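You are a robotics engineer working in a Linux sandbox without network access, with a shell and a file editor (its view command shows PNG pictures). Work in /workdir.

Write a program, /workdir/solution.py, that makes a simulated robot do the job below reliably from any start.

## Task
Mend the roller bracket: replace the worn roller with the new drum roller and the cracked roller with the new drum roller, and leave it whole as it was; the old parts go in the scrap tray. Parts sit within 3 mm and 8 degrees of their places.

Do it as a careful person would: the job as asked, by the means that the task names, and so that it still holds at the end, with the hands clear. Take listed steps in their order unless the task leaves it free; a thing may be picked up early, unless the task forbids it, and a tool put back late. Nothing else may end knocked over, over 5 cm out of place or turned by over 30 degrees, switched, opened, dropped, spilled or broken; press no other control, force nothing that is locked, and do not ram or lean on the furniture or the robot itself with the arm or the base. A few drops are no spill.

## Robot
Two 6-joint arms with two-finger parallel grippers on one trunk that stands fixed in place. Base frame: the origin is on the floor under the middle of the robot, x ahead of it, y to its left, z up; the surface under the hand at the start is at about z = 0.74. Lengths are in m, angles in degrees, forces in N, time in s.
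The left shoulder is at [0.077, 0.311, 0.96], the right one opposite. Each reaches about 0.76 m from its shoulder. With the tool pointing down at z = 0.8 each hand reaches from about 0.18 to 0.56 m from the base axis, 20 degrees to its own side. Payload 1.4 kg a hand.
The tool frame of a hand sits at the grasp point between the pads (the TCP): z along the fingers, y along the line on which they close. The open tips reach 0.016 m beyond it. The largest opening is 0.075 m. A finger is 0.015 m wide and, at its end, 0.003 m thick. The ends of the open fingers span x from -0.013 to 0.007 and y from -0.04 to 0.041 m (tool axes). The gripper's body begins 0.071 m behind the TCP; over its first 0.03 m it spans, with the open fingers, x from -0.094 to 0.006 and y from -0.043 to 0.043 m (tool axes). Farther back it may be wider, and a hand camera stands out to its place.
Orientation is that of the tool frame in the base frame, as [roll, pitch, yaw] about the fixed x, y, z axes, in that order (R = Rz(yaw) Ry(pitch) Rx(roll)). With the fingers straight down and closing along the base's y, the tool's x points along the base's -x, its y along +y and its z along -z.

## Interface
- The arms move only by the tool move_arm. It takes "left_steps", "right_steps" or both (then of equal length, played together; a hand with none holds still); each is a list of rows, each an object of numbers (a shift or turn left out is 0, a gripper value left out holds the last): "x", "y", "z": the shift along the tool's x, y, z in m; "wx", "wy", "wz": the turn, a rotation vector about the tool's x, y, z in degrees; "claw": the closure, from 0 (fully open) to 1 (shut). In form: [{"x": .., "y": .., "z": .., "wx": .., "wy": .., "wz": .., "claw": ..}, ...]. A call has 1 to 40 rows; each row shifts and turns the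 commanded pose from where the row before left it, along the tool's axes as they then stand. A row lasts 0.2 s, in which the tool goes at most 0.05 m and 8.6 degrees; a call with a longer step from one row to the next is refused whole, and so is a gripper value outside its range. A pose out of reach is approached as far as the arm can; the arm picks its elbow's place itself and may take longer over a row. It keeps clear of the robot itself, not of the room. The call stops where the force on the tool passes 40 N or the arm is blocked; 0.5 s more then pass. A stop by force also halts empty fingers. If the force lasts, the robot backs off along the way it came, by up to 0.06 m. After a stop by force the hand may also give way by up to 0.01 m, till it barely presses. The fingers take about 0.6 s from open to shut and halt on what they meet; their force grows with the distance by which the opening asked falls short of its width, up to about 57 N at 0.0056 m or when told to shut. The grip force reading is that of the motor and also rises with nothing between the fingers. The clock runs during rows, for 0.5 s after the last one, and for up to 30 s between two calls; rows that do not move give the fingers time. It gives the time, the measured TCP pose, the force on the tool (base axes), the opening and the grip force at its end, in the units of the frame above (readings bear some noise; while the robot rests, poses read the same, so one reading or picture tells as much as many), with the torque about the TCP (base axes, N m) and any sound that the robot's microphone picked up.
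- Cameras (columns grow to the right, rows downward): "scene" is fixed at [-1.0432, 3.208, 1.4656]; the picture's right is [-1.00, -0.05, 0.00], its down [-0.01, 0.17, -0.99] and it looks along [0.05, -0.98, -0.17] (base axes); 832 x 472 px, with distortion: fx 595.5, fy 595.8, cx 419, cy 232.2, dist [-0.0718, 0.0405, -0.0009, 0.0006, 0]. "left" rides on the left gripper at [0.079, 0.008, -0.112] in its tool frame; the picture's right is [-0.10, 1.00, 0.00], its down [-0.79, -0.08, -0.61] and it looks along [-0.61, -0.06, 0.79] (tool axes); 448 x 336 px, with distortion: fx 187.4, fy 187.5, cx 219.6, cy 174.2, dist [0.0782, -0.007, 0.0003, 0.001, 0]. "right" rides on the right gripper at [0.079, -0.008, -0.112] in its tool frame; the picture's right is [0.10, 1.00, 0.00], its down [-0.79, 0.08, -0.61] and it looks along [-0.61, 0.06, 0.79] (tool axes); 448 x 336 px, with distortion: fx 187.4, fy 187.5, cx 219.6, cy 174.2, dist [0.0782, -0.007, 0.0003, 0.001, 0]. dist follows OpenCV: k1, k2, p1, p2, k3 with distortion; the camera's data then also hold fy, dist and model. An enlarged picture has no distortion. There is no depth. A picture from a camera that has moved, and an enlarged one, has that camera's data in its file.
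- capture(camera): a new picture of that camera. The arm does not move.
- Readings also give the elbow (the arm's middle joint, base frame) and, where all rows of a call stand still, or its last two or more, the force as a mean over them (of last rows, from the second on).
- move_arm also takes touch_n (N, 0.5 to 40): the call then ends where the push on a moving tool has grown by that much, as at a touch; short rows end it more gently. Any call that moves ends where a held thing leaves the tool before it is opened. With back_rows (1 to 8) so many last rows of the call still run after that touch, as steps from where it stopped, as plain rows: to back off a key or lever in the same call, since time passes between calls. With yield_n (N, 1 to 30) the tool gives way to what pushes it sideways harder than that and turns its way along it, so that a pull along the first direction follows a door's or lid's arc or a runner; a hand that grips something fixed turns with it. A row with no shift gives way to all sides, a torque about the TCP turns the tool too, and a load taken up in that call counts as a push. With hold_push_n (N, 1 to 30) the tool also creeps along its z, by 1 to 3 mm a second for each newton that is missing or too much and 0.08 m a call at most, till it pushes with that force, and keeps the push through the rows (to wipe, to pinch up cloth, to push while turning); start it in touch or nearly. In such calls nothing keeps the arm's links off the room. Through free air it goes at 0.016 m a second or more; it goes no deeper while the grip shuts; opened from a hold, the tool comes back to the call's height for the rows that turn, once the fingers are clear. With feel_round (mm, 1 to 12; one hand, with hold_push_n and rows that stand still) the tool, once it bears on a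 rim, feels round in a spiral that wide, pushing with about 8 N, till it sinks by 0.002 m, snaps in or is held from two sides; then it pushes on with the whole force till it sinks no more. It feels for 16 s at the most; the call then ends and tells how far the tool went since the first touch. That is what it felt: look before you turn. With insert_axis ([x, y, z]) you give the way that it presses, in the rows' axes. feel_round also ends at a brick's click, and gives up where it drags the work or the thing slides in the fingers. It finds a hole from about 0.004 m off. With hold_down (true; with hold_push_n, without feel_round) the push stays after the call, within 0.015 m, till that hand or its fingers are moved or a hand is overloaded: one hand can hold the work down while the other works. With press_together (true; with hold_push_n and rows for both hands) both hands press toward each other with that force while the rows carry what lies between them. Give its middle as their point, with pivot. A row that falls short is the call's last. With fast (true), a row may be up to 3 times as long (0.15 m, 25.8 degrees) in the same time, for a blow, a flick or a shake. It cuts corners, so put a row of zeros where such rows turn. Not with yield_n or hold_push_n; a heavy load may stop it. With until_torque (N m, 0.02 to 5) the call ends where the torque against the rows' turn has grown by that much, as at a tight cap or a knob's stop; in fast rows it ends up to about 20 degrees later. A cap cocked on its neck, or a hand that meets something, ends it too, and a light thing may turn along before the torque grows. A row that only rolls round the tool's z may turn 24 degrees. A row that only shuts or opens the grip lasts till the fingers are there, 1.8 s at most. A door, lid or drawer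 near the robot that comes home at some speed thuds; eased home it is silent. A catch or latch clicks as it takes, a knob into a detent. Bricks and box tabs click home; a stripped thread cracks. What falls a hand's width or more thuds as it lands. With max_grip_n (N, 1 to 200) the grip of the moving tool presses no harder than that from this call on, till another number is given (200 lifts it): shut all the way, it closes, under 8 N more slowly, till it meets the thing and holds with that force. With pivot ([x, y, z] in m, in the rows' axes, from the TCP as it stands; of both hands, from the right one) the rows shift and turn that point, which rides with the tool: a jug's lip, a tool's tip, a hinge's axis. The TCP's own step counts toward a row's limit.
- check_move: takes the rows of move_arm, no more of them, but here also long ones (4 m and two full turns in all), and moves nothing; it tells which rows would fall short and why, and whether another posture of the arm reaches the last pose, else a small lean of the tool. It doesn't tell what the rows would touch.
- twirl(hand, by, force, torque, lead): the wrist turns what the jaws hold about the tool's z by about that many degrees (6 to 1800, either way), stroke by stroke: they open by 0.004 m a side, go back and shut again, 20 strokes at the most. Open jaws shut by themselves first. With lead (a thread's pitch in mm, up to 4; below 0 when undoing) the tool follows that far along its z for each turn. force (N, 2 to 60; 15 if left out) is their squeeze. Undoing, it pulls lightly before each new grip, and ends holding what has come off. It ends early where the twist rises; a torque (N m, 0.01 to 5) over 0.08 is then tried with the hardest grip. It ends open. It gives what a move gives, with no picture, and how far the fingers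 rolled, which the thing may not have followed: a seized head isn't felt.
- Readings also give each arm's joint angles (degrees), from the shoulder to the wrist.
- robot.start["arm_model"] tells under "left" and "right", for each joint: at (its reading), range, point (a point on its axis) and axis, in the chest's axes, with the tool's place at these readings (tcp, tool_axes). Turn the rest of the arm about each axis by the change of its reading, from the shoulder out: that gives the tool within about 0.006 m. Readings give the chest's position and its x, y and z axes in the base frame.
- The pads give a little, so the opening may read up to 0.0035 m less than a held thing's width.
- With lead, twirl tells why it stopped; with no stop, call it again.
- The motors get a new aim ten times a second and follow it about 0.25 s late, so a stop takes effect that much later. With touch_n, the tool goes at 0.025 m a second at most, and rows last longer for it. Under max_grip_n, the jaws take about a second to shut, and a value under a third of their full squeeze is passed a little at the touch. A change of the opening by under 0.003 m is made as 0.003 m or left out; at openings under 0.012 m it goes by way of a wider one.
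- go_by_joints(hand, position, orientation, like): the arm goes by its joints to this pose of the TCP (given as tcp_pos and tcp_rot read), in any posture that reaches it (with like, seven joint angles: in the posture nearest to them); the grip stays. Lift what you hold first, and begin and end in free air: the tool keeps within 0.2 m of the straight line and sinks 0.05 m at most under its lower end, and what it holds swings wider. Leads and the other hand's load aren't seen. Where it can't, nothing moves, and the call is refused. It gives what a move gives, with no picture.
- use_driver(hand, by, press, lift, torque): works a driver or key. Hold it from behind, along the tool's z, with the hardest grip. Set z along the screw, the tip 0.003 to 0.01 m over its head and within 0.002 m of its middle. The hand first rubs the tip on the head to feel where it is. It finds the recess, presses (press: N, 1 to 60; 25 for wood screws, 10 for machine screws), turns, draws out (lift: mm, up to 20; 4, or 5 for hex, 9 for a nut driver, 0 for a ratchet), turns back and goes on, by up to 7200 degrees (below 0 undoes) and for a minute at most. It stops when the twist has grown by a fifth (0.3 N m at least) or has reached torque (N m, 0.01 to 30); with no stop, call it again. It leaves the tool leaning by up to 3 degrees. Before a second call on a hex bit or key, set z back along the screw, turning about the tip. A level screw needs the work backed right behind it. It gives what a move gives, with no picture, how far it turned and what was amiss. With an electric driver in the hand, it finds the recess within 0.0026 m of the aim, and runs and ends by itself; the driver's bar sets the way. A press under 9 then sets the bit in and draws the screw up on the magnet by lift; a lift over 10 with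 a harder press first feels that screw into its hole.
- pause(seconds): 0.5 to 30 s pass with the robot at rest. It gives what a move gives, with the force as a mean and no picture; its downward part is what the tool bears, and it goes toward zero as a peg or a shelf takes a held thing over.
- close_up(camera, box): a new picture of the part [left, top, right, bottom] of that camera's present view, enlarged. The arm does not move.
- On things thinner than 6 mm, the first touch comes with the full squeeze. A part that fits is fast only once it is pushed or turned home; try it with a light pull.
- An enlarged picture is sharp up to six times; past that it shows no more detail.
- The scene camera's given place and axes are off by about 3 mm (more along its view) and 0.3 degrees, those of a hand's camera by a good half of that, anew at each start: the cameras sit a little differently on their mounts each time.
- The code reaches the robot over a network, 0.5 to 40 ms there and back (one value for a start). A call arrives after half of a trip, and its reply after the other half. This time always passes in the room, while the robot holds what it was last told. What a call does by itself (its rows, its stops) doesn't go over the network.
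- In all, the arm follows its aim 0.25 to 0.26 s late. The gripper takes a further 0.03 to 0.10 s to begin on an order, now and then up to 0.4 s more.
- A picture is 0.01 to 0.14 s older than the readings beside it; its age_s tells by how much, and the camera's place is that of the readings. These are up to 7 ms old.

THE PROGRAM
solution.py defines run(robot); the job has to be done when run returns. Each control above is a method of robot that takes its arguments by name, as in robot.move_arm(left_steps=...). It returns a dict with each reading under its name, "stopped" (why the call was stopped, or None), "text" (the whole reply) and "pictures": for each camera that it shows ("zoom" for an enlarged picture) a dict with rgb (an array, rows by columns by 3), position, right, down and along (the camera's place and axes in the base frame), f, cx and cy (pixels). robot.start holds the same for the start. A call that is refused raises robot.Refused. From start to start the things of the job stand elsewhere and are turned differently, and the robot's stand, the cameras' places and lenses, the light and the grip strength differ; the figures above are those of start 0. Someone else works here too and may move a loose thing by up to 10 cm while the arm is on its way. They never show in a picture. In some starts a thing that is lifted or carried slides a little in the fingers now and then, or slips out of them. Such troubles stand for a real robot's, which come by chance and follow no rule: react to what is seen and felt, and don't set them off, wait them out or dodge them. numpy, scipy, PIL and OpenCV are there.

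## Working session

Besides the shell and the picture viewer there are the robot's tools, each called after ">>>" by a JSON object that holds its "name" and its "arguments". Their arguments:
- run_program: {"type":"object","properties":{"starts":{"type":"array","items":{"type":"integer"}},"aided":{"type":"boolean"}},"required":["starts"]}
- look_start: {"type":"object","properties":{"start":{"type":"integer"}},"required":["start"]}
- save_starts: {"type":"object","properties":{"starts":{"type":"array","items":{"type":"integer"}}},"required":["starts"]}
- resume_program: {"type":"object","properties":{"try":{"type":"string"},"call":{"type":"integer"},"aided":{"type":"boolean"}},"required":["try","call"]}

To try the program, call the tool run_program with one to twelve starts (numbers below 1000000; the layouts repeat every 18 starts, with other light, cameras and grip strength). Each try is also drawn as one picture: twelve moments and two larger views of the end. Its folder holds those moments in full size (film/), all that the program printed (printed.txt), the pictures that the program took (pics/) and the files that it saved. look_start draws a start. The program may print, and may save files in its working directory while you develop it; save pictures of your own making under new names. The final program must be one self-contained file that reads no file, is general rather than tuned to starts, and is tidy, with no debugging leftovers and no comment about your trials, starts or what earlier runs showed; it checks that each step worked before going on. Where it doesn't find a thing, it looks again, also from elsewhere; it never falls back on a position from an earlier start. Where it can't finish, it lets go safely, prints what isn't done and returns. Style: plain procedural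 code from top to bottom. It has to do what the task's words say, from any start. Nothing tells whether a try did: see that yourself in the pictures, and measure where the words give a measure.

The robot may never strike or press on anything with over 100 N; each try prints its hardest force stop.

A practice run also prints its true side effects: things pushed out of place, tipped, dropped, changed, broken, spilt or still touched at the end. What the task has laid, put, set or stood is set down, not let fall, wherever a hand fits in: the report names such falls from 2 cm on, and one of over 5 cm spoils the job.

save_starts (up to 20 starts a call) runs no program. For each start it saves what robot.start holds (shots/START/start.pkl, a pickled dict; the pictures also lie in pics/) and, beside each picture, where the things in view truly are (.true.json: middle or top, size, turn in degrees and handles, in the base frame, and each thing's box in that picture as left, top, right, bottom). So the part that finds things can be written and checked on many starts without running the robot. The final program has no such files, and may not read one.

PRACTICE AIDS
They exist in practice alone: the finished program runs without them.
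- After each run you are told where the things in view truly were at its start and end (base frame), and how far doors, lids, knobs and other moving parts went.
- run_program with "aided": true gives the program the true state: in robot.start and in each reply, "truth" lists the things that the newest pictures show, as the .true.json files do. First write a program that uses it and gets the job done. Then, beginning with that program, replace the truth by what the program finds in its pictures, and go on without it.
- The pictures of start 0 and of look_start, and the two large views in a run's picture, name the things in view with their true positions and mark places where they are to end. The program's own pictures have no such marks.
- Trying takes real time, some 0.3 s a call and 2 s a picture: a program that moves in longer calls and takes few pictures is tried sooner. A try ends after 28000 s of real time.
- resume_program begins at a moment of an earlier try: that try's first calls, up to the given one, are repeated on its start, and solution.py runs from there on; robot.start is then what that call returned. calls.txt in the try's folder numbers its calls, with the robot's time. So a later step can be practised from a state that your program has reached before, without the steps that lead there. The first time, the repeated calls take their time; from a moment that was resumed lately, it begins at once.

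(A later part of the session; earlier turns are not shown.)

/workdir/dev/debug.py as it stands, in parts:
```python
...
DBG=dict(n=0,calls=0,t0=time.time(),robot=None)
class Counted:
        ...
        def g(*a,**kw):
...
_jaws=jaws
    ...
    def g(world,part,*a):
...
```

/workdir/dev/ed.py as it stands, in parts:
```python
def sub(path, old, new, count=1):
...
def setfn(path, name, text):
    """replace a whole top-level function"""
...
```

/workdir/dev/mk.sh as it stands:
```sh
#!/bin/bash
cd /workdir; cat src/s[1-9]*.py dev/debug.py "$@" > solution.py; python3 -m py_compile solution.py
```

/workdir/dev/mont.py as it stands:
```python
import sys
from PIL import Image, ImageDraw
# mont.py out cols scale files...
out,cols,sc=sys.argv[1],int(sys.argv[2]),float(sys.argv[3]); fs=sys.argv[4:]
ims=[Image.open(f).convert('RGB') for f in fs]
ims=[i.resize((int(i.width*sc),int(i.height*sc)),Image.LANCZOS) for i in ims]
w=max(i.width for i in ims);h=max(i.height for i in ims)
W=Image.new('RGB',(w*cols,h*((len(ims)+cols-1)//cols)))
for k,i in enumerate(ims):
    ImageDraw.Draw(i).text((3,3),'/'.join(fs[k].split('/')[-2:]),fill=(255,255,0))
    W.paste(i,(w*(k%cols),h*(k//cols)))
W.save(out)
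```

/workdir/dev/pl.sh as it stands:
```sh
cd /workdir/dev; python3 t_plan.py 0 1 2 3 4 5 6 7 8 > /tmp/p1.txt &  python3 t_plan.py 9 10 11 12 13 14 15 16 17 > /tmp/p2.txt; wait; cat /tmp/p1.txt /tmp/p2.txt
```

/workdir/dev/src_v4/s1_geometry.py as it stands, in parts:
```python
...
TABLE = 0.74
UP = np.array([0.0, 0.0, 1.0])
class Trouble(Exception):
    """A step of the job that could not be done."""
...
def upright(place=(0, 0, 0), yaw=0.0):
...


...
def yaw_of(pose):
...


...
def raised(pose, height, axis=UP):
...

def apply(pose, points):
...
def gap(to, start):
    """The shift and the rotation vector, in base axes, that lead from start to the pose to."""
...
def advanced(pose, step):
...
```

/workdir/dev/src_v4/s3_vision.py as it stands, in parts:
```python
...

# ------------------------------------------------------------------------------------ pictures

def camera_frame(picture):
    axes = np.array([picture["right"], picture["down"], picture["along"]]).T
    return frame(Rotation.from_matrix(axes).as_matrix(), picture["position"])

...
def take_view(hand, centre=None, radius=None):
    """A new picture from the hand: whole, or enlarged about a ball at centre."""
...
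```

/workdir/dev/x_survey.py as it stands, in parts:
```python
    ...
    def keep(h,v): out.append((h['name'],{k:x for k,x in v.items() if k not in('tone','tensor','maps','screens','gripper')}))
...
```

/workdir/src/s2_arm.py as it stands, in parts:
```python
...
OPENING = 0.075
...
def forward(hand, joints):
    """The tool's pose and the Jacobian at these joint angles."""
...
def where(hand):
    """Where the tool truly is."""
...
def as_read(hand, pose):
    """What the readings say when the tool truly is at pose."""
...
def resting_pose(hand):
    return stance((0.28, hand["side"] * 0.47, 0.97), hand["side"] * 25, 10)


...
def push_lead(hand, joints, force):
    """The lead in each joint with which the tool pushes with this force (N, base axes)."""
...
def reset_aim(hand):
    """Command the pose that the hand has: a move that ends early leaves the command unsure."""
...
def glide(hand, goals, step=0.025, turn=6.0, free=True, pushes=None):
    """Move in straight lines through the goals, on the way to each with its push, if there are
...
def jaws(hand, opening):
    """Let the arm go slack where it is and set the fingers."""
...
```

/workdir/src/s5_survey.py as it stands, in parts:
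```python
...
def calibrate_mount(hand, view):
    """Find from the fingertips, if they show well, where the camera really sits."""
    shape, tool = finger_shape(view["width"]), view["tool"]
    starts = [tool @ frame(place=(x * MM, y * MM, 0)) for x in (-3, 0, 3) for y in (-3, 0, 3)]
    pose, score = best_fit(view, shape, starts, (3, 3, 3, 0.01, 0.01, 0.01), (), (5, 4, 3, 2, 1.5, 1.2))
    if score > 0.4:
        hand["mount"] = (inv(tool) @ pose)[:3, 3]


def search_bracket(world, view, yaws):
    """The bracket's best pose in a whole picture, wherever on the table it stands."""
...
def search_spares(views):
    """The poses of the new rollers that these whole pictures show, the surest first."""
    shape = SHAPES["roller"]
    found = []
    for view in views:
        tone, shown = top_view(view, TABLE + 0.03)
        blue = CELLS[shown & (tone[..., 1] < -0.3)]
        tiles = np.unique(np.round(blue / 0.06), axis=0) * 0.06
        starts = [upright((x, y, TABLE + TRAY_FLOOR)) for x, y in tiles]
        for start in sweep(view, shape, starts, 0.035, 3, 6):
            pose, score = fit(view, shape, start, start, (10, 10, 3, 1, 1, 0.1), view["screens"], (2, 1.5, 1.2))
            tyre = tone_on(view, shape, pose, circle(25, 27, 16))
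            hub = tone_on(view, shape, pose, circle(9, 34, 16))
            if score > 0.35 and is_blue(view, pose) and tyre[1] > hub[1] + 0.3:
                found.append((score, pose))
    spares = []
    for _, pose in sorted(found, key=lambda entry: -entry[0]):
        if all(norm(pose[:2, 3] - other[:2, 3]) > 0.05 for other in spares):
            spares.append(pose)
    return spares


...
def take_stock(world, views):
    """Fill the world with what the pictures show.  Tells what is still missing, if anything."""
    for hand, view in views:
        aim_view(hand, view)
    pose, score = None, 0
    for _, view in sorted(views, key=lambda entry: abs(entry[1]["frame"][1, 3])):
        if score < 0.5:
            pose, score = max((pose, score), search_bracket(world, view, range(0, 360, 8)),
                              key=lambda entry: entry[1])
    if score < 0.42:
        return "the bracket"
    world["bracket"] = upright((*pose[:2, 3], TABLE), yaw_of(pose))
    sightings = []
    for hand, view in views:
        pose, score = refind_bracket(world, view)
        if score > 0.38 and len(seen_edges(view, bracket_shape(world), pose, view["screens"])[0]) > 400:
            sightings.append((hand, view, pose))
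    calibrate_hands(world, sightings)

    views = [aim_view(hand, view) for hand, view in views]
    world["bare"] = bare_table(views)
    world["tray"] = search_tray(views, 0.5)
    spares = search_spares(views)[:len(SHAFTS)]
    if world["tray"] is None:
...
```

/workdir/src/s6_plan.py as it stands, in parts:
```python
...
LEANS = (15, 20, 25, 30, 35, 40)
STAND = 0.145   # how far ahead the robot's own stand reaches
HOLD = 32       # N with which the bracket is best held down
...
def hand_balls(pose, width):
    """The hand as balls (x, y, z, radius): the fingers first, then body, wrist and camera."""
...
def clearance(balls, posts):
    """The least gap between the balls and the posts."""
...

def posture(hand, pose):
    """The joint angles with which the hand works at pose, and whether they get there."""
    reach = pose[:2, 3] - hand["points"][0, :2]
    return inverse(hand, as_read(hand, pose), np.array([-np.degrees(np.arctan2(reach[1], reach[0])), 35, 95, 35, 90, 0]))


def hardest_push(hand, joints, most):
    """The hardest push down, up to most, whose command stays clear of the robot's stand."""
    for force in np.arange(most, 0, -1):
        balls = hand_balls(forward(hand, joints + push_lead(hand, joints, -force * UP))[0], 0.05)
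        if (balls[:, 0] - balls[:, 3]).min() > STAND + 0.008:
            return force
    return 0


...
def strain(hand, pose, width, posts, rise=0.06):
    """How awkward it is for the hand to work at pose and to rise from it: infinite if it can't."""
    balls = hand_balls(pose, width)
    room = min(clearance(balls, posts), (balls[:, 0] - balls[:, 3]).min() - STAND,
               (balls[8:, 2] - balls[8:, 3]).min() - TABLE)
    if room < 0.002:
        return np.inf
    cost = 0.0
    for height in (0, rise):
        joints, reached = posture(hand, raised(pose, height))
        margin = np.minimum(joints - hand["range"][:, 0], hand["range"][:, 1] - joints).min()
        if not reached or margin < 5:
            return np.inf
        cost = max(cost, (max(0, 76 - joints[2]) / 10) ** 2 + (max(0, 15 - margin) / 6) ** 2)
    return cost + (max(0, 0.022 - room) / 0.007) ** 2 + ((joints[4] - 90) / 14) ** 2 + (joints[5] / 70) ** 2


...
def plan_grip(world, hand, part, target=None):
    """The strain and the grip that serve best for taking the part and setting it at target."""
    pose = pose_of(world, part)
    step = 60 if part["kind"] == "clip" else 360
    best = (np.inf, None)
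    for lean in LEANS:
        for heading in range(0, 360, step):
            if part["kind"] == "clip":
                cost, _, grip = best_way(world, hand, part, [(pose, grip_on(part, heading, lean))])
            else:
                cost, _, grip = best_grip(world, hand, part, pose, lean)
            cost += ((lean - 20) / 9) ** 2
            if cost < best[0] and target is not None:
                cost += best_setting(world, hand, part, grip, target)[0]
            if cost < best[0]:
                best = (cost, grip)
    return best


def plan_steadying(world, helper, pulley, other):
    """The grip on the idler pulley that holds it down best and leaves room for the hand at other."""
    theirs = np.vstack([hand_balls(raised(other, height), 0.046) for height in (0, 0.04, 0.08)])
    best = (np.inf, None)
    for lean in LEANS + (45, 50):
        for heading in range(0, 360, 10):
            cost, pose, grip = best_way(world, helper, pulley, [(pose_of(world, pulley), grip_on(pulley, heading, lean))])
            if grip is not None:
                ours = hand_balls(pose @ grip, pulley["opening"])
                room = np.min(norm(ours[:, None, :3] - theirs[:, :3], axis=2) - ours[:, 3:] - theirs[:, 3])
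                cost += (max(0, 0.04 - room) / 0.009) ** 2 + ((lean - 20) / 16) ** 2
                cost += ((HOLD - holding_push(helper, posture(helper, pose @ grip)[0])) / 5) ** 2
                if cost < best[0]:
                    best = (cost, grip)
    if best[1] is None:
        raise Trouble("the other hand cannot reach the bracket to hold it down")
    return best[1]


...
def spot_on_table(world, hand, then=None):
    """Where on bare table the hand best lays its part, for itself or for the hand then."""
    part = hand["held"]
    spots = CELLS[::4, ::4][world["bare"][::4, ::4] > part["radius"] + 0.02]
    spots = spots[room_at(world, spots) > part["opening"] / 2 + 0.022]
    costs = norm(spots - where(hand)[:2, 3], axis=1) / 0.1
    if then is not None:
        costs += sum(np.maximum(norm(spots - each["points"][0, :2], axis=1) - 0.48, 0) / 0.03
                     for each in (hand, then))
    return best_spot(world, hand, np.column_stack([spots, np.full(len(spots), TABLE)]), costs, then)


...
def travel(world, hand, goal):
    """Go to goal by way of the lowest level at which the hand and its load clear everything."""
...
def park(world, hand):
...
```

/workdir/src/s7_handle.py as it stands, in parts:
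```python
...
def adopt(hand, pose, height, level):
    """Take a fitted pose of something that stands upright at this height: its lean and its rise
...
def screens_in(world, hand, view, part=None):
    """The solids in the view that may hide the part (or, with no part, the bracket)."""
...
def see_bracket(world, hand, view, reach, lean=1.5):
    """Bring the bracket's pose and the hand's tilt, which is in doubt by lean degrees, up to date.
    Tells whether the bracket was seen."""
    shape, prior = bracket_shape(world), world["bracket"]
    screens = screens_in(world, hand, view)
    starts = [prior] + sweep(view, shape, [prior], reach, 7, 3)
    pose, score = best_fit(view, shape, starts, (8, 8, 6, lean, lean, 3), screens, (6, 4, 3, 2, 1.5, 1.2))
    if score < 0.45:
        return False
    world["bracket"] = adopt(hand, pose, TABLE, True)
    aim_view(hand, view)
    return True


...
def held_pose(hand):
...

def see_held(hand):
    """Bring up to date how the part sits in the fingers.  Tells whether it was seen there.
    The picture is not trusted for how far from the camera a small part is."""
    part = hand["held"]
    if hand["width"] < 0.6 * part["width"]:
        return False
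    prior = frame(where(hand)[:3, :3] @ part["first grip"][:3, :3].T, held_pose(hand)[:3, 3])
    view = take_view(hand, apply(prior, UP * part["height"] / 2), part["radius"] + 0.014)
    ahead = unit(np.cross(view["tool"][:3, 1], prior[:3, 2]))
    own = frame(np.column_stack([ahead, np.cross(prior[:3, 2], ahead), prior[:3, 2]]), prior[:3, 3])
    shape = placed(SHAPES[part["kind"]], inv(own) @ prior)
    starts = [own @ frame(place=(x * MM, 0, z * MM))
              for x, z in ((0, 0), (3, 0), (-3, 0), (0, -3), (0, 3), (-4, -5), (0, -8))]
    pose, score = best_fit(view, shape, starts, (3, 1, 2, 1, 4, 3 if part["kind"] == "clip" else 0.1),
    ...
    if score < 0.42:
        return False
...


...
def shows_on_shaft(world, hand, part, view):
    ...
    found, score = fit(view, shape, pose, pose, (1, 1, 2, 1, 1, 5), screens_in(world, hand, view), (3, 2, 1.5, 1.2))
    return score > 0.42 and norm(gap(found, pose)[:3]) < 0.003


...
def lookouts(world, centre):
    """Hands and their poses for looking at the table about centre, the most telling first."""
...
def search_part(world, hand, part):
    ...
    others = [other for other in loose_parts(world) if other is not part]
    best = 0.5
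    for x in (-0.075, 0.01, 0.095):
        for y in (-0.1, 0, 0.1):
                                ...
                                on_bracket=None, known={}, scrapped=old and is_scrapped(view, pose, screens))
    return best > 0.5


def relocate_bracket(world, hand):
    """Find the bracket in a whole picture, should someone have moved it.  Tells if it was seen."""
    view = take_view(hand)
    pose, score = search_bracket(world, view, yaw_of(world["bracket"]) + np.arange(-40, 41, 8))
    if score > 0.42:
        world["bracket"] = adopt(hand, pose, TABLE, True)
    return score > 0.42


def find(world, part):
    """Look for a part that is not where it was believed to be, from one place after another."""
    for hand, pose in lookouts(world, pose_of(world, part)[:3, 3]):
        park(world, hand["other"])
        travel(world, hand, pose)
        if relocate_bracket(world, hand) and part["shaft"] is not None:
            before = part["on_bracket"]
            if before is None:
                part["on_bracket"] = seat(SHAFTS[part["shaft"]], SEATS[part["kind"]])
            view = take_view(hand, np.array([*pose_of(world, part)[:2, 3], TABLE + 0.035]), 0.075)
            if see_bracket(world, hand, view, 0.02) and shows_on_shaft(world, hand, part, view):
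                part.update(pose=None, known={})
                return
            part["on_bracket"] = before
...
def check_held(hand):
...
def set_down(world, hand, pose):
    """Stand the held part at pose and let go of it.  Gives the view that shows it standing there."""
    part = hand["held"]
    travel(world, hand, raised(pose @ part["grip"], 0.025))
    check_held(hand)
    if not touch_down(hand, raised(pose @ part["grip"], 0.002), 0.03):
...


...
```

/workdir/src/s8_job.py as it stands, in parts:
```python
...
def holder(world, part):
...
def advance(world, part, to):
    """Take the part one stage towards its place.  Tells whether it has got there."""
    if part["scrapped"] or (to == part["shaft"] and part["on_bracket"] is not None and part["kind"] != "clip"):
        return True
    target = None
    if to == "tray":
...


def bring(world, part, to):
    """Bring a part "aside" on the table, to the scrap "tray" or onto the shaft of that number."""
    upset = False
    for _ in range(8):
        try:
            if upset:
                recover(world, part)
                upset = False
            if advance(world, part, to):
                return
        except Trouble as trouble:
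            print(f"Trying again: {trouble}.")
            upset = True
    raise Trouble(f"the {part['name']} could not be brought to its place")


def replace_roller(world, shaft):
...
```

```bash
cd /workdir && cat > dev/odd.py <<'E'
import re,sys
import numpy as np
for d in sys.argv[1:]:
    out=[]; stage=''
    for l in open(d+'/printed.txt'):
        if l.startswith('# '): stage=' '.join(l.split()[2:5]).replace(' call','')
        m=re.match(r'\s+v(\d+) (held|loose|bracket) ([\d.]+)/\d+ d=\[(.*?)\] r=\[(.*?)\]',l)
        if m:
            dd=np.array(m.group(4).split(),float); r=np.array(m.group(5).split(),float)
            if (m.group(2)=='held' and (np.linalg.norm(dd)>4.5 or np.linalg.norm(r)>4)) or (m.group(2)!='held' and np.linalg.norm(dd)>24): out.append(f"   {stage}: {l.strip()}")
    print(d); print('\n'.join(out[:6]),end='\n' if out else '')
E
python3 dev/odd.py runs/025_* runs/030_* runs/032_* | cut -c1-130
```

```text
runs/025_start40
   clip aside: v418 held 0.64/99 d=[-0.6 -0.9  5.9] r=[0.7 0.5 3.3]
   cracked roller tray: v452 bracket 0.64/259 d=[-1.9 25.4 -2.3] r=[ 0.9 -0.9 -2.1]
runs/025_start41
   clip aside: v279 held 0.23/102 d=[-0.7 -0.9  4.3] r=[ 3.4 -2.7 -3. ]
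runs/025_start42
runs/025_start43
runs/030_start44
   cracked roller tray: v334 held 0.68/192 d=[  1.2   0.8 -10.4] r=[ 0.5 -1.4 -0. ]
runs/030_start45
   clip 0: v447 held 0.67/105 d=[ 1.6 -0.5 -0.9] r=[2.7 3.  0.6]
   clip 0: v481 held 0.68/106 d=[ 0.5 -0.3 -0.3] r=[2.7 2.9 0.7]
   clip 0: v503 held 0.67/106 d=[ 0.5 -0.2 -0.2] r=[3.1 3.7 0.8]
   clip 0: v554 held 0.66/106 d=[ 0.9 -0.1 -0.1] r=[2.9 3.  0.8]
   clip 0: v564 held 0.65/106 d=[ 0.7 -0.5 -0.3] r=[3.4 3.8 0.9]
   clip 0: v585 held 0.66/105 d=[-1.   0.1  0.8] r=[2.9 2.9 0.9]
runs/030_start46
runs/030_start48
runs/030_start49
   clip aside: v25 bracket 0.54/532 d=[-14.3  24.2  12.8] r=[3.  1.7 0.4]
   spacer 1: v425 loose 0.86/106 d=[  6.5 -25.3  -1.7] r=[-0.1  0.   0. ]
runs/030_start50
runs/032_start47
runs/032_start51
runs/032_start52
   new roller 1: v371 held 0.74/173 d=[-0.8  0.7 -5. ] r=[ 0.4 -0.1 -0. ]
runs/032_start53
runs/032_start55
runs/032_start56
runs/032_start63
   clip 1: v401 loose 0.11/146 d=[25.8 29.9 -1.8] r=[ -0.    0.1 -12.4]
runs/032_start66
```

```bash
cd /workdir && grep -B5 -A14 'v279 held' runs/025_start41/printed.txt | cut -c1-120; ls runs/025_start41/v27* runs/025_start41/v28*jpg; grep -B3 'v371 held' runs/032_start52/printed.txt | cut -c1-100; python3 dev/mont.py /tmp/m1.png 3 0.7 runs/025_start41/v279_held.jpg $(ls runs/025_start41/v28*held.jpg | head -1) runs/025_start40/v418_held.jpg
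```

```text
  274 r glide [337.3 -66.5 863.2] e=[-0.2 -0.6 -0.6] r=0.5 F=[ 1.2  0.  -3.4]
  275 l bear 0 d=[-0.6 -0.7 -0.5] L=[-1.1  0.8  2.7] R=[ 0.7  0.4 -3.7] w=48.1
  276 l jaws 68 -> 68.0 moved=[-0.1 -0.2  0.1]
  277 l glide [380.   55.5 843.5] e=[ 0.3  1.2 -4.5] r=0.5 F=[ 1.8  0.2 -5.7]
  278 l glide [280. 470. 970.] e=[-1.3 -4.1  1.3] r=0.4 F=[-4.1 -4.4 -3.1]
    v279 held 0.23/102 d=[-0.7 -0.9  4.3] r=[ 3.4 -2.7 -3. ]
Trying again: the clip is not in the fingers as it should be.
# recover clip call 279 real 894 cpu 30
  280 l jaws 68 -> 68.0 moved=[ 0.5 -1.7  0.3]
  282 r jaws 0 -> 25.6 moved=[0.1 3.2 5.5] z=125.7
    v284 search_bracket 0.47/810 d=[0.1 1.4 1.5] r=[-0.1 -0.2 -0.5]
# advance clip aside call 284 real 901 cpu 32
  285 r glide [ 300.3 -165.3  767.5] e=[-1.4  2.  -1.5] r=1.2 F=[-0.6 -0.3  3.4]
    v286 held 0.58/103 d=[ 0.6 -0.2  1.1] r=[-0.2  0.7 -0. ]
  287 r glide [ 299.4 -165.3  743.7] e=[-2.6  0.2 -0.4] r=0.5 F=[-0.7  1.1  3.7]
  288 r glide [ 299.4 -165.3  737.3] e=[-0.9  0.1  2.2] r=0.4 F=[-3.9 -0.4  5.6]
  289 r glide [ 299.4 -165.3  733.5] e=[-0.3  1.5  5.7] r=0.6 F=[-3.9 -2.8 11. ]
  290 r jaws 0 -> 25.6 moved=[0.1 0.4 0.7] z=-1.7
  291 r jaws 46 -> 45.8 moved=[-0.2  0.3  0.1] z=0.1
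  292 r glide [ 299.1 -163.   770.8] e=[ 0.3 -0.4  0.1] r=0.2 F=[ 0.1 -0.2 -4.6]
runs/025_start41/v279_held.jpg
runs/025_start41/v279_held.pkl
runs/025_start41/v284_search_bracket.jpg
runs/025_start41/v286_held.jpg
    v368 held 0.71/167 d=[ 0.8 -0.1  1.1] r=[ 0.2  0.  -0. ]
  369 l glide [480.7  -8.3 849.2] e=[-3.8 -0.4 -2.4] r=0.8 F=[-6.9  5.5 -1.1]
    v370 bracket 0.66/146 d=[ 6.7 -3.1  1.8] r=[ 0.3 -1.   0.2]
    v371 held 0.74/173 d=[-0.8  0.7 -5. ] r=[ 0.4 -0.1 -0. ]
```

View /tmp/m1.png

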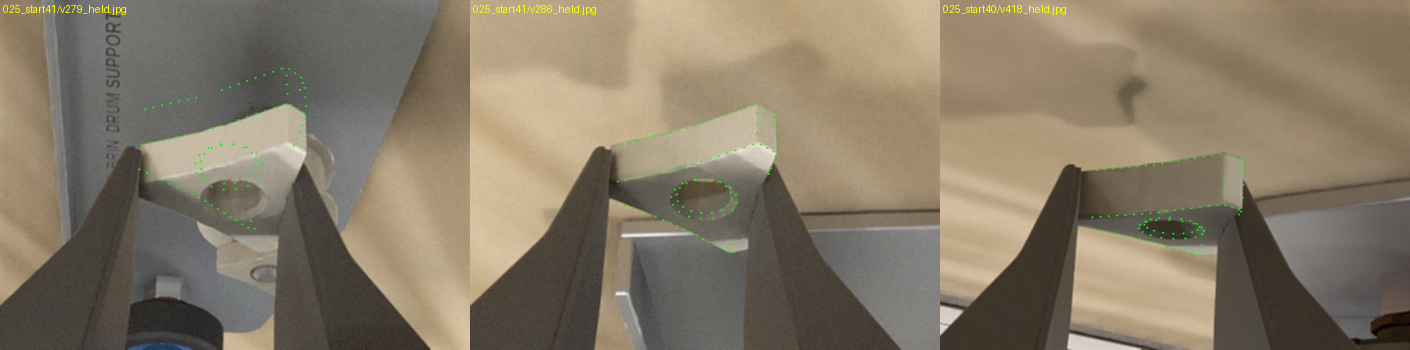

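```bash
cd /workdir/dev && cat > /tmp/e.py <<'E'
import sys; sys.path.insert(0,'/workdir/dev')
from ed import *
sub(A,'hand["side"] * 25, 10)','hand["side"] * -10, 10)')
# thresholds
sub(V,'''# ------------------------------------------------------------------------------------ pictures
''','''# ------------------------------------------------------------------------------------ pictures

SEEN = 0.37     # the agreement from which a fit counts as a sighting

''')
sub(H,'''    if score < 0.45:
        return False
    world["bracket"]''','''    if score < SEEN:
        return False
    world["bracket"]''')
sub(H,'''    if score < 0.42:
        return False
    part["pose"] = adopt''','''    if score < SEEN:
        return False
    part["pose"] = adopt''')
sub(H,'''    if hand["width"] < 0.6 * part["width"]:
        return False
    prior''','''    if has_lost(hand):
        raise Trouble(f"the {part['name']} has slipped out of the fingers")
    prior''')
sub(H,'''def see_held(hand):''','''def has_lost(hand):
    return hand["width"] < 0.6 * hand["held"]["width"]


def see_held(hand):''')
sub(H,'''    if score < 0.42:
        return False
    pose = pose @ inv(own)''','''    if score < 0.75 * SEEN:
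        return False
    pose = pose @ inv(own)''')
sub(H,'return score > 0.42 and norm(gap(found','return score > SEEN and norm(gap(found')
sub(H,'    best = 0.5\n','    best = 1.1 * SEEN\n')
sub(H,'return best > 0.5','return best > 1.1 * SEEN')
sub(H,'''    if score > 0.42:
        world["bracket"] = adopt(hand, pose, TABLE, True)
    return score > 0.42''','''    if score > SEEN:
        world["bracket"] = adopt(hand, pose, TABLE, True)
    return score > SEEN''')
sub(H,'''    travel(world, hand, raised(pose @ part["grip"], 0.025))
    check_held(hand)''','''    travel(world, hand, raised(pose @ part["grip"], 0.025))
    see_held(hand)''')
sub(P,'for lean in LEANS + (45, 50):','for lean in LEANS:')
# the stand
sub(P,'''def posture(hand''','''def off_stand(pose):
    """How far a hand that is commanded to pose keeps from the robot's own stand."""
    balls = hand_balls(pose, OPENING + 0.03)
    return (balls[:, 0] - balls[:, 3]).min() - STAND


def posture(hand''')
sub(P,'''        balls = hand_balls(forward(hand, joints + push_lead(hand, joints, -force * UP))[0], 0.05)
        if (balls[:, 0] - balls[:, 3]).min() > STAND + 0.008:
''','''        if off_stand(forward(hand, joints + push_lead(hand, joints, -force * UP))[0]) > 0:
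''')
sub(P,'''    room = min(clearance(balls, posts), (balls[:, 0] - balls[:, 3]).min() - STAND,
               (balls[8:, 2] - balls[8:, 3]).min() - TABLE)
''','''    room = min(clearance(balls, posts), off_stand(as_read(hand, pose)), (balls[8:, 2] - balls[8:, 3]).min() - TABLE)
''')
sub(P,'STAND = 0.145 ','STAND = 0.152 ')
sub(P,'''    costs = norm(spots - where(hand)[:2, 3], axis=1) / 0.1
''','''    costs = norm(spots - where(hand)[:2, 3], axis=1) / 0.1 + (np.maximum(STAND + 0.18 - spots[:, 0], 0) / 0.03) ** 2
''')
setfn(J,'recover','''
def recover(world, part, afresh):
    """After a mishap get the hands clear, and find the part unless it is still held.  A part that
    is to be taken afresh is laid down."""
    for hand in sorted(world["hands"], key=lambda hand: -where(hand)[2, 3]):
        if hand["held"] is part and (part["on_bracket"] is not None or has_lost(hand)):
            part["pose"] = upright((*held_pose(hand)[:2, 3], TABLE))
            hand["held"] = None
        jaws(hand, hand["width"] + 0.02 if hand["held"] is None else 0)
        if where(hand)[2, 3] < TABLE + 0.11:
            glide(hand, [raised(where(hand), TABLE + 0.12 - where(hand)[2, 3])], 0.008, free=False)
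        if where(hand)[2, 3] < TABLE + 0.1:
            raise Trouble(f"the {hand['name']} hand is caught")
        reset_aim(hand)
        if hand["held"] is None:
            park(world, hand)
    hand = holder(world, part)
    if hand is None:
        find(world, part)
    else:
        find_bracket(world, hand)
        if afresh:
            set_down(world, hand, spot_on_table(world, hand))


def has_arrived(part, to):
    """Whether the part is at its place.  A clip on its shaft is not trusted: it may not have snapped."""
    if part["on_bracket"] is not None:
        return to == part["shaft"] and part["kind"] != "clip"
    return part["scrapped"] or (to == "aside" and part["pose"] is not None and part["pose"][2, 3] == TABLE)
''')
sub(J,'''    if part["scrapped"] or (to == part["shaft"] and part["on_bracket"] is not None and part["kind"] != "clip"):
        return True
    target = None''','''    target = None''')
setfn(J,'bring','''
def bring(world, part, to):
    """Bring a part "aside" on the table, to the scrap "tray" or onto the shaft of that number."""
    mishaps, upset = 0, False
    for _ in range(10):
        try:
            if upset:
                recover(world, part, mishaps % 2 == 0)
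                upset = False
            if has_arrived(part, to) or advance(world, part, to):
                return
        except Trouble as trouble:
            print(f"Trying again: {trouble}.")
            mishaps, upset = mishaps + 1, True
    raise Trouble(f"the {part['name']} could not be brought to its place")
''')
setfn(H,'relocate_bracket','''
def relocate_bracket(world, hand):
    """Find the bracket in a whole picture, should someone have moved it.  Tells if it was seen."""
    view = take_view(hand)
    view["screens"] = screens_in(world, hand, view)
    pose, score = search_bracket(world, view, yaw_of(world["bracket"]) + np.arange(-40, 41, 8))
    if score > SEEN:
        world["bracket"] = adopt(hand, pose, TABLE, True)
    return score > SEEN


def find_bracket(world, hand):
    """Make sure of the bracket's place: from where the hand is, or else from its lookouts."""
    if see_bracket(world, hand, take_view(hand), 0.03):
        return
    for seer, pose in lookouts(world, world["bracket"][:3, 3]):
        if seer is hand:
            travel(world, hand, pose)
            if relocate_bracket(world, hand):
                return
    raise Trouble("the bracket was not found")
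''')
E
python3 /tmp/e.py; bash pl.sh | cut -c1-150; grep -h 'search_bracket' ../runs/032_*/printed.txt | awk '{print $1,$3}' | tr '\n' ' ' | cut -c1-1500
```

```text
0 0 | (h30:79 f31 x277) L20:82 >123 | L20:85 >125 | L20:87 >121@34,4 R20:97 >85@53,-24 | L20:114 >87 | L20:125 >85 | L20:123 >82 x300 12s
0 1 | (h35:113 f32 x221) R20:91 >125 | R20:93 >110 | R15:87 >107@45,-24 | L25:96 >74 | R20:110 >93 | R20:125 >91 x241 5s
1 0 | (h40:68 f23 x255) L25:78 >118 | L25:79 >112 | L25:82 >129@34,10 R40:111 >63@65,-18 | L25:75 >82 | L25:112 >79 | L25:118 >78 x313 12s
1 1 | (h20:92 f32 x264) R25:77 >110 | L25:85 >119 | R25:81 >69@58,-17 | L40:70 >110 | L25:119 >85 | R25:110 >77 x296 7s
2 0 | (h35:93 f29 x251) L20:96 >130 | L20:97 >121 | L20:99 >116@36,6 R35:111 >72@63,-25 | L20:82 >99 | L20:121 >97 | L20:130 >96 x265 10s
2 1 | (h35:103 f30 x223) R25:79 >118 | R25:80 >113 | R25:83 >86@55,-26 | L40:74 >69 | R25:113 >80 | R25:118 >79 x308 10s
3 0 | (h35:108 f32 x205) L20:124 >114 | L20:127 >142 | R30:79 >79@58,-25 | L20:97 >128 | L20:142 >127 | L20:114 >124 x147 9s
3 1 | (h35:121 f32 x167) R25:82 >123 | R25:86 >123 | R20:80 >95@50,-25 | L35:82 >76 | R25:123 >86 | R25:123 >82 x255 10s
4 0 | (h40:79 f24 x277) L20:126 >148 | L20:128 >117 | L20:129 >125@34,6 R35:112 >76@62,-26 | L20:80 >129 | L20:117 >128 | L20:148 >126 x194 12s
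4 1 | (h35:119 f32 x197) R40:50 >101 | L35:74 >83 | L35:74 >112@42,-2 R20:90 >81@54,-25 | L35:66 >74 | L35:83 >74 | L35:87 >73 x318 16s
5 0 | (h35:107 f30 x182) L20:88 >126 | L20:90 >136 | L20:92 >138@30,12 R20:82 >80@55,-29 | L20:108 >92 | L20:136 >90 | L20:126 >88 x266 12s
5 1 | (h35:126 f32 x153) R20:117 >113 | R20:119 >141 | R15:114 >104@47,-29 | L25:82 >100 | R20:141 >119 | R20:113 >117 x195 5s
6 0 | (h35:93 f28 x243) L20:91 >126 | L20:92 >128 | L20:94 >118@36,6 R20:89 >88@53,-24 | L20:112 >94 | L20:128 >92 | L20:126 >91 x292 8s
6 1 | (h35:109 f31 x221) R20:86 >120 | R20:87 >104 | R20:90 >117@44,-25 | L35:105 >78 | R20:104 >87 | R20:120 >86 x273 7s
7 0 | (h35:85 f27 x266) L25:85 >123 | L25:86 >113 | L20:80 >97@40,0 R20:97 >85@54,-26 | L20:112 >80 | L25:113 >86 | L25:123 >85 x302 10s
7 1 | (h35:97 f29 x260) R25:81 >121 | R25:82 >108 | R20:75 >114@45,-26 | L20:86 >114@38,6 R25:95 >84 | R25:108 >82 | R25:121 >81 x295 10s
8 0 | (h35:118 f32 x170) L20:92 >127 | L20:92 >131 | R30:75 >100@54,-30 | L20:110 >95 | L20:131 >92 | L20:127 >92 x250 5s
8 1 | (h35:102 f30 x187) R20:107 >139 | R20:108 >136 | R15:103 >106@45,-29 | L25:83 >135@32,10 R20:85 >110 | R20:136 >108 | R20:139 >107 x230 7s
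9 0 | (h35:89 f28 x225) L20:120 >147 | L20:120 >95 | L20:123 >137@30,10 R25:96 >71@58,-19 | L20:102 >123 | L20:95 >120 | L20:147 >120 x211 9s
9 1 | (h35:132 f32 x157) R20:80 >119 | R20:81 >119 | R20:84 >94@50,-20 | L25:78 >88 | R20:119 >81 | R20:119 >80 x261 6s
10 0 | (h40:56 f22 x274) L20:88 >123 | L20:89 >129 | L20:92 >127@32,10 R20:91 >78@53,-13 | L20:102 >92 | L20:129 >89 | L20:123 >88 x296 8s
10 1 | (h30:111 f32 x260) R30:71 >112 | L20:84 >124 | R30:78 >115@46,-12 | L25:76 >95 | L20:124 >84 | L20:106 >83 x287 6s
11 0 | (h35:106 f30 x164) L20:122 >137 | L20:123 >91 | L20:126 >74@32,-14 R20:139 >93@53,-25 | L20:109 >126 | L20:91 >123 | L20:137 >122 x202 9s
11 1 | (h35:139 f29 x153) R20:110 >135 | L20:96 >80 | R15:107 >112@44,-23 | L20:77 >98 | L20:80 >96 | R20:135 >110 x156 7s
12 0 | (h35:102 f30 x200) L20:114 >142 | L20:115 >90 | L20:118 >85@30,-12 R20:140 >93@53,-25 | L20:109 >118 | L20:90 >115 | L20:142 >114 x226 12s
12 1 | (h35:132 f31 x153) R20:103 >135 | L20:83 >76 | R20:107 >119@44,-23 | L20:77 >85 | L20:76 >83 | R20:135 >103 x196 10s
13 0 | (h35:94 f28 x226) L20:111 >143 | L20:112 >85 | L20:114 >130@32,8 R20:95 >82@56,-25 | L20:114 >114 | L20:85 >112 | L20:143 >111 x235 9s
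13 1 | (h35:125 f32 x174) R20:87 >124 | R20:88 >120 | R20:90 >110@48,-23 | L25:95 >79 | R20:120 >88 | R20:124 >87 x259 8s
14 0 | (h35:80 f27 x257) L20:91 >128 | L20:92 >119 | L20:94 >110@36,4 R30:109 >69@61,-24 | L20:112 >94 | L20:119 >92 | L20:128 >91 x293 10s
14 1 | (h35:107 f31 x231) R25:76 >116 | R25:76 >106 | R25:79 >92@54,-23 | L35:101 >73 | R25:106 >76 | R25:116 >76 x292 6s
15 0 | (h35:114 f32 x173) L20:109 >138 | L20:109 >83 | R30:69 >102@53,-25 | L20:111 >112 | L20:83 >109 | L20:138 >109 x217 6s
15 1 | (h35:118 f32 x159) R20:103 >136 | R20:103 >130 | R15:98 >109@45,-24 | L30:95 >73 | R20:130 >103 | R20:136 >103 x238 5s
16 0 | (h35:89 f29 x243) L20:120 >140 | L20:121 >94 | L20:123 >121@32,6 R20:98 >82@54,-20 | L20:112 >123 | L20:94 >121 | L20:140 >120 x185 8s
16 1 | (h35:123 f32 x163) R25:74 >115 | R25:76 >111 | R25:79 >117@45,-19 | L30:97 >77 | R25:111 >76 | R25:115 >74 x307 6s
17 0 | (h30:77 f30 x238) L20:78 >118 | L20:79 >125 | L20:82 >130@32,10 R20:86 >86@53,-23 | L20:107 >82 | L20:125 >79 | L20:118 >78 x306 9s
17 1 | (h35:118 f32 x189) R20:94 >79 | R20:97 >130 | R15:91 >108@44,-24 | L25:82 >89 | R20:130 >97 | R20:79 >94 x274 5s
v21 0.51/1143 v125 0.58/815 v149 0.59/816 v173 0.59/813 v197 0.59/815 v223 0.60/814 v247 0.59/815 v11 0.48/809 v21 0.55/929 v368 0.17/423 v406 0.16/466 v436 0.16/466 v465 0.16/479 v498 0.18/855 v528 0.19/411 v559 0.18/425 v11 0.57/1110 v21 0.66/536 v11 0.53/1094 v38 0.55/1101 v56 0.55/1099 v74 0.55/1099 v21 0.55/658 v11 0.58/1108 v409 0.64/635 v21 0.52/1107 
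```

```bash
cd /workdir/dev && cat > /tmp/e.py <<'E'
import sys; sys.path.insert(0,'/workdir/dev')
from ed import *
sub(S,'''    if score < 0.42:
        return "the bracket"''','''    if score < 1.1 * SEEN:
        return "the bracket"''')
sub(S,'if score > 0.38 and len','if score > SEEN and len')
sub(S,'if score > 0.35 and is_blue','if score > 0.9 * SEEN and is_blue')
sub(S,'''    if score > 0.4:
        hand["mount"]''','''    if score > SEEN:
        hand["mount"]''')
E
python3 /tmp/e.py; cat > xdrop.py <<'E'
import random
DROP=dict(n=0,rng=None)
_travel=travel
def travel(world,hand,goal):
    if DROP['rng'] is None: DROP['rng']=random.Random(int(hand['robot'].start['pictures']['left']['rgb'].sum()))
    R=DROP['rng']; who=sys._getframe(1).f_code.co_name
    if hand['held'] is None or DROP['n']>=4 or R.random()>0.3 or who not in('set_down','scrap','fit_on'): return _travel(world,hand,goal)
    DROP['n']+=1; g=globals(); keep=g['glide']
    def cut(hand,goals,*a,**k):
        P=[where(hand)]+list(goals); L=np.array([norm(gap(b,a)[:3]) for a,b in zip(P,P[1:])]); s=R.random()*L.sum(); i=int((np.cumsum(L)<s).sum())
        keep(hand,P[1:i+1]+[advanced(P[i],gap(P[i+1],P[i])*(s-L[:i].sum())/L[i])])
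    g['glide']=cut
    try: _travel(world,hand,goal)
    finally: g['glide']=keep
    p=held_pose(hand)[:3,3]; part=hand['held']
    _jaws(hand,hand['width']+0.008); _jaws(hand,0); take_view(hand)
    print('DROP',part['name'],p*1000,'on bracket',apply(inv(world['bracket']),p)*1000,'->',[(x['name'],x['centre'],x['tilt']) for x in DBG.get('truth',[]) if x['name'].endswith(part['kind']) and norm(x['centre'][:2]-p[:2])<0.11])
    raise Trouble('dropped')
E
cd ..; dev/mk.sh dev/xdrop.py
```

```text
(no output)
```

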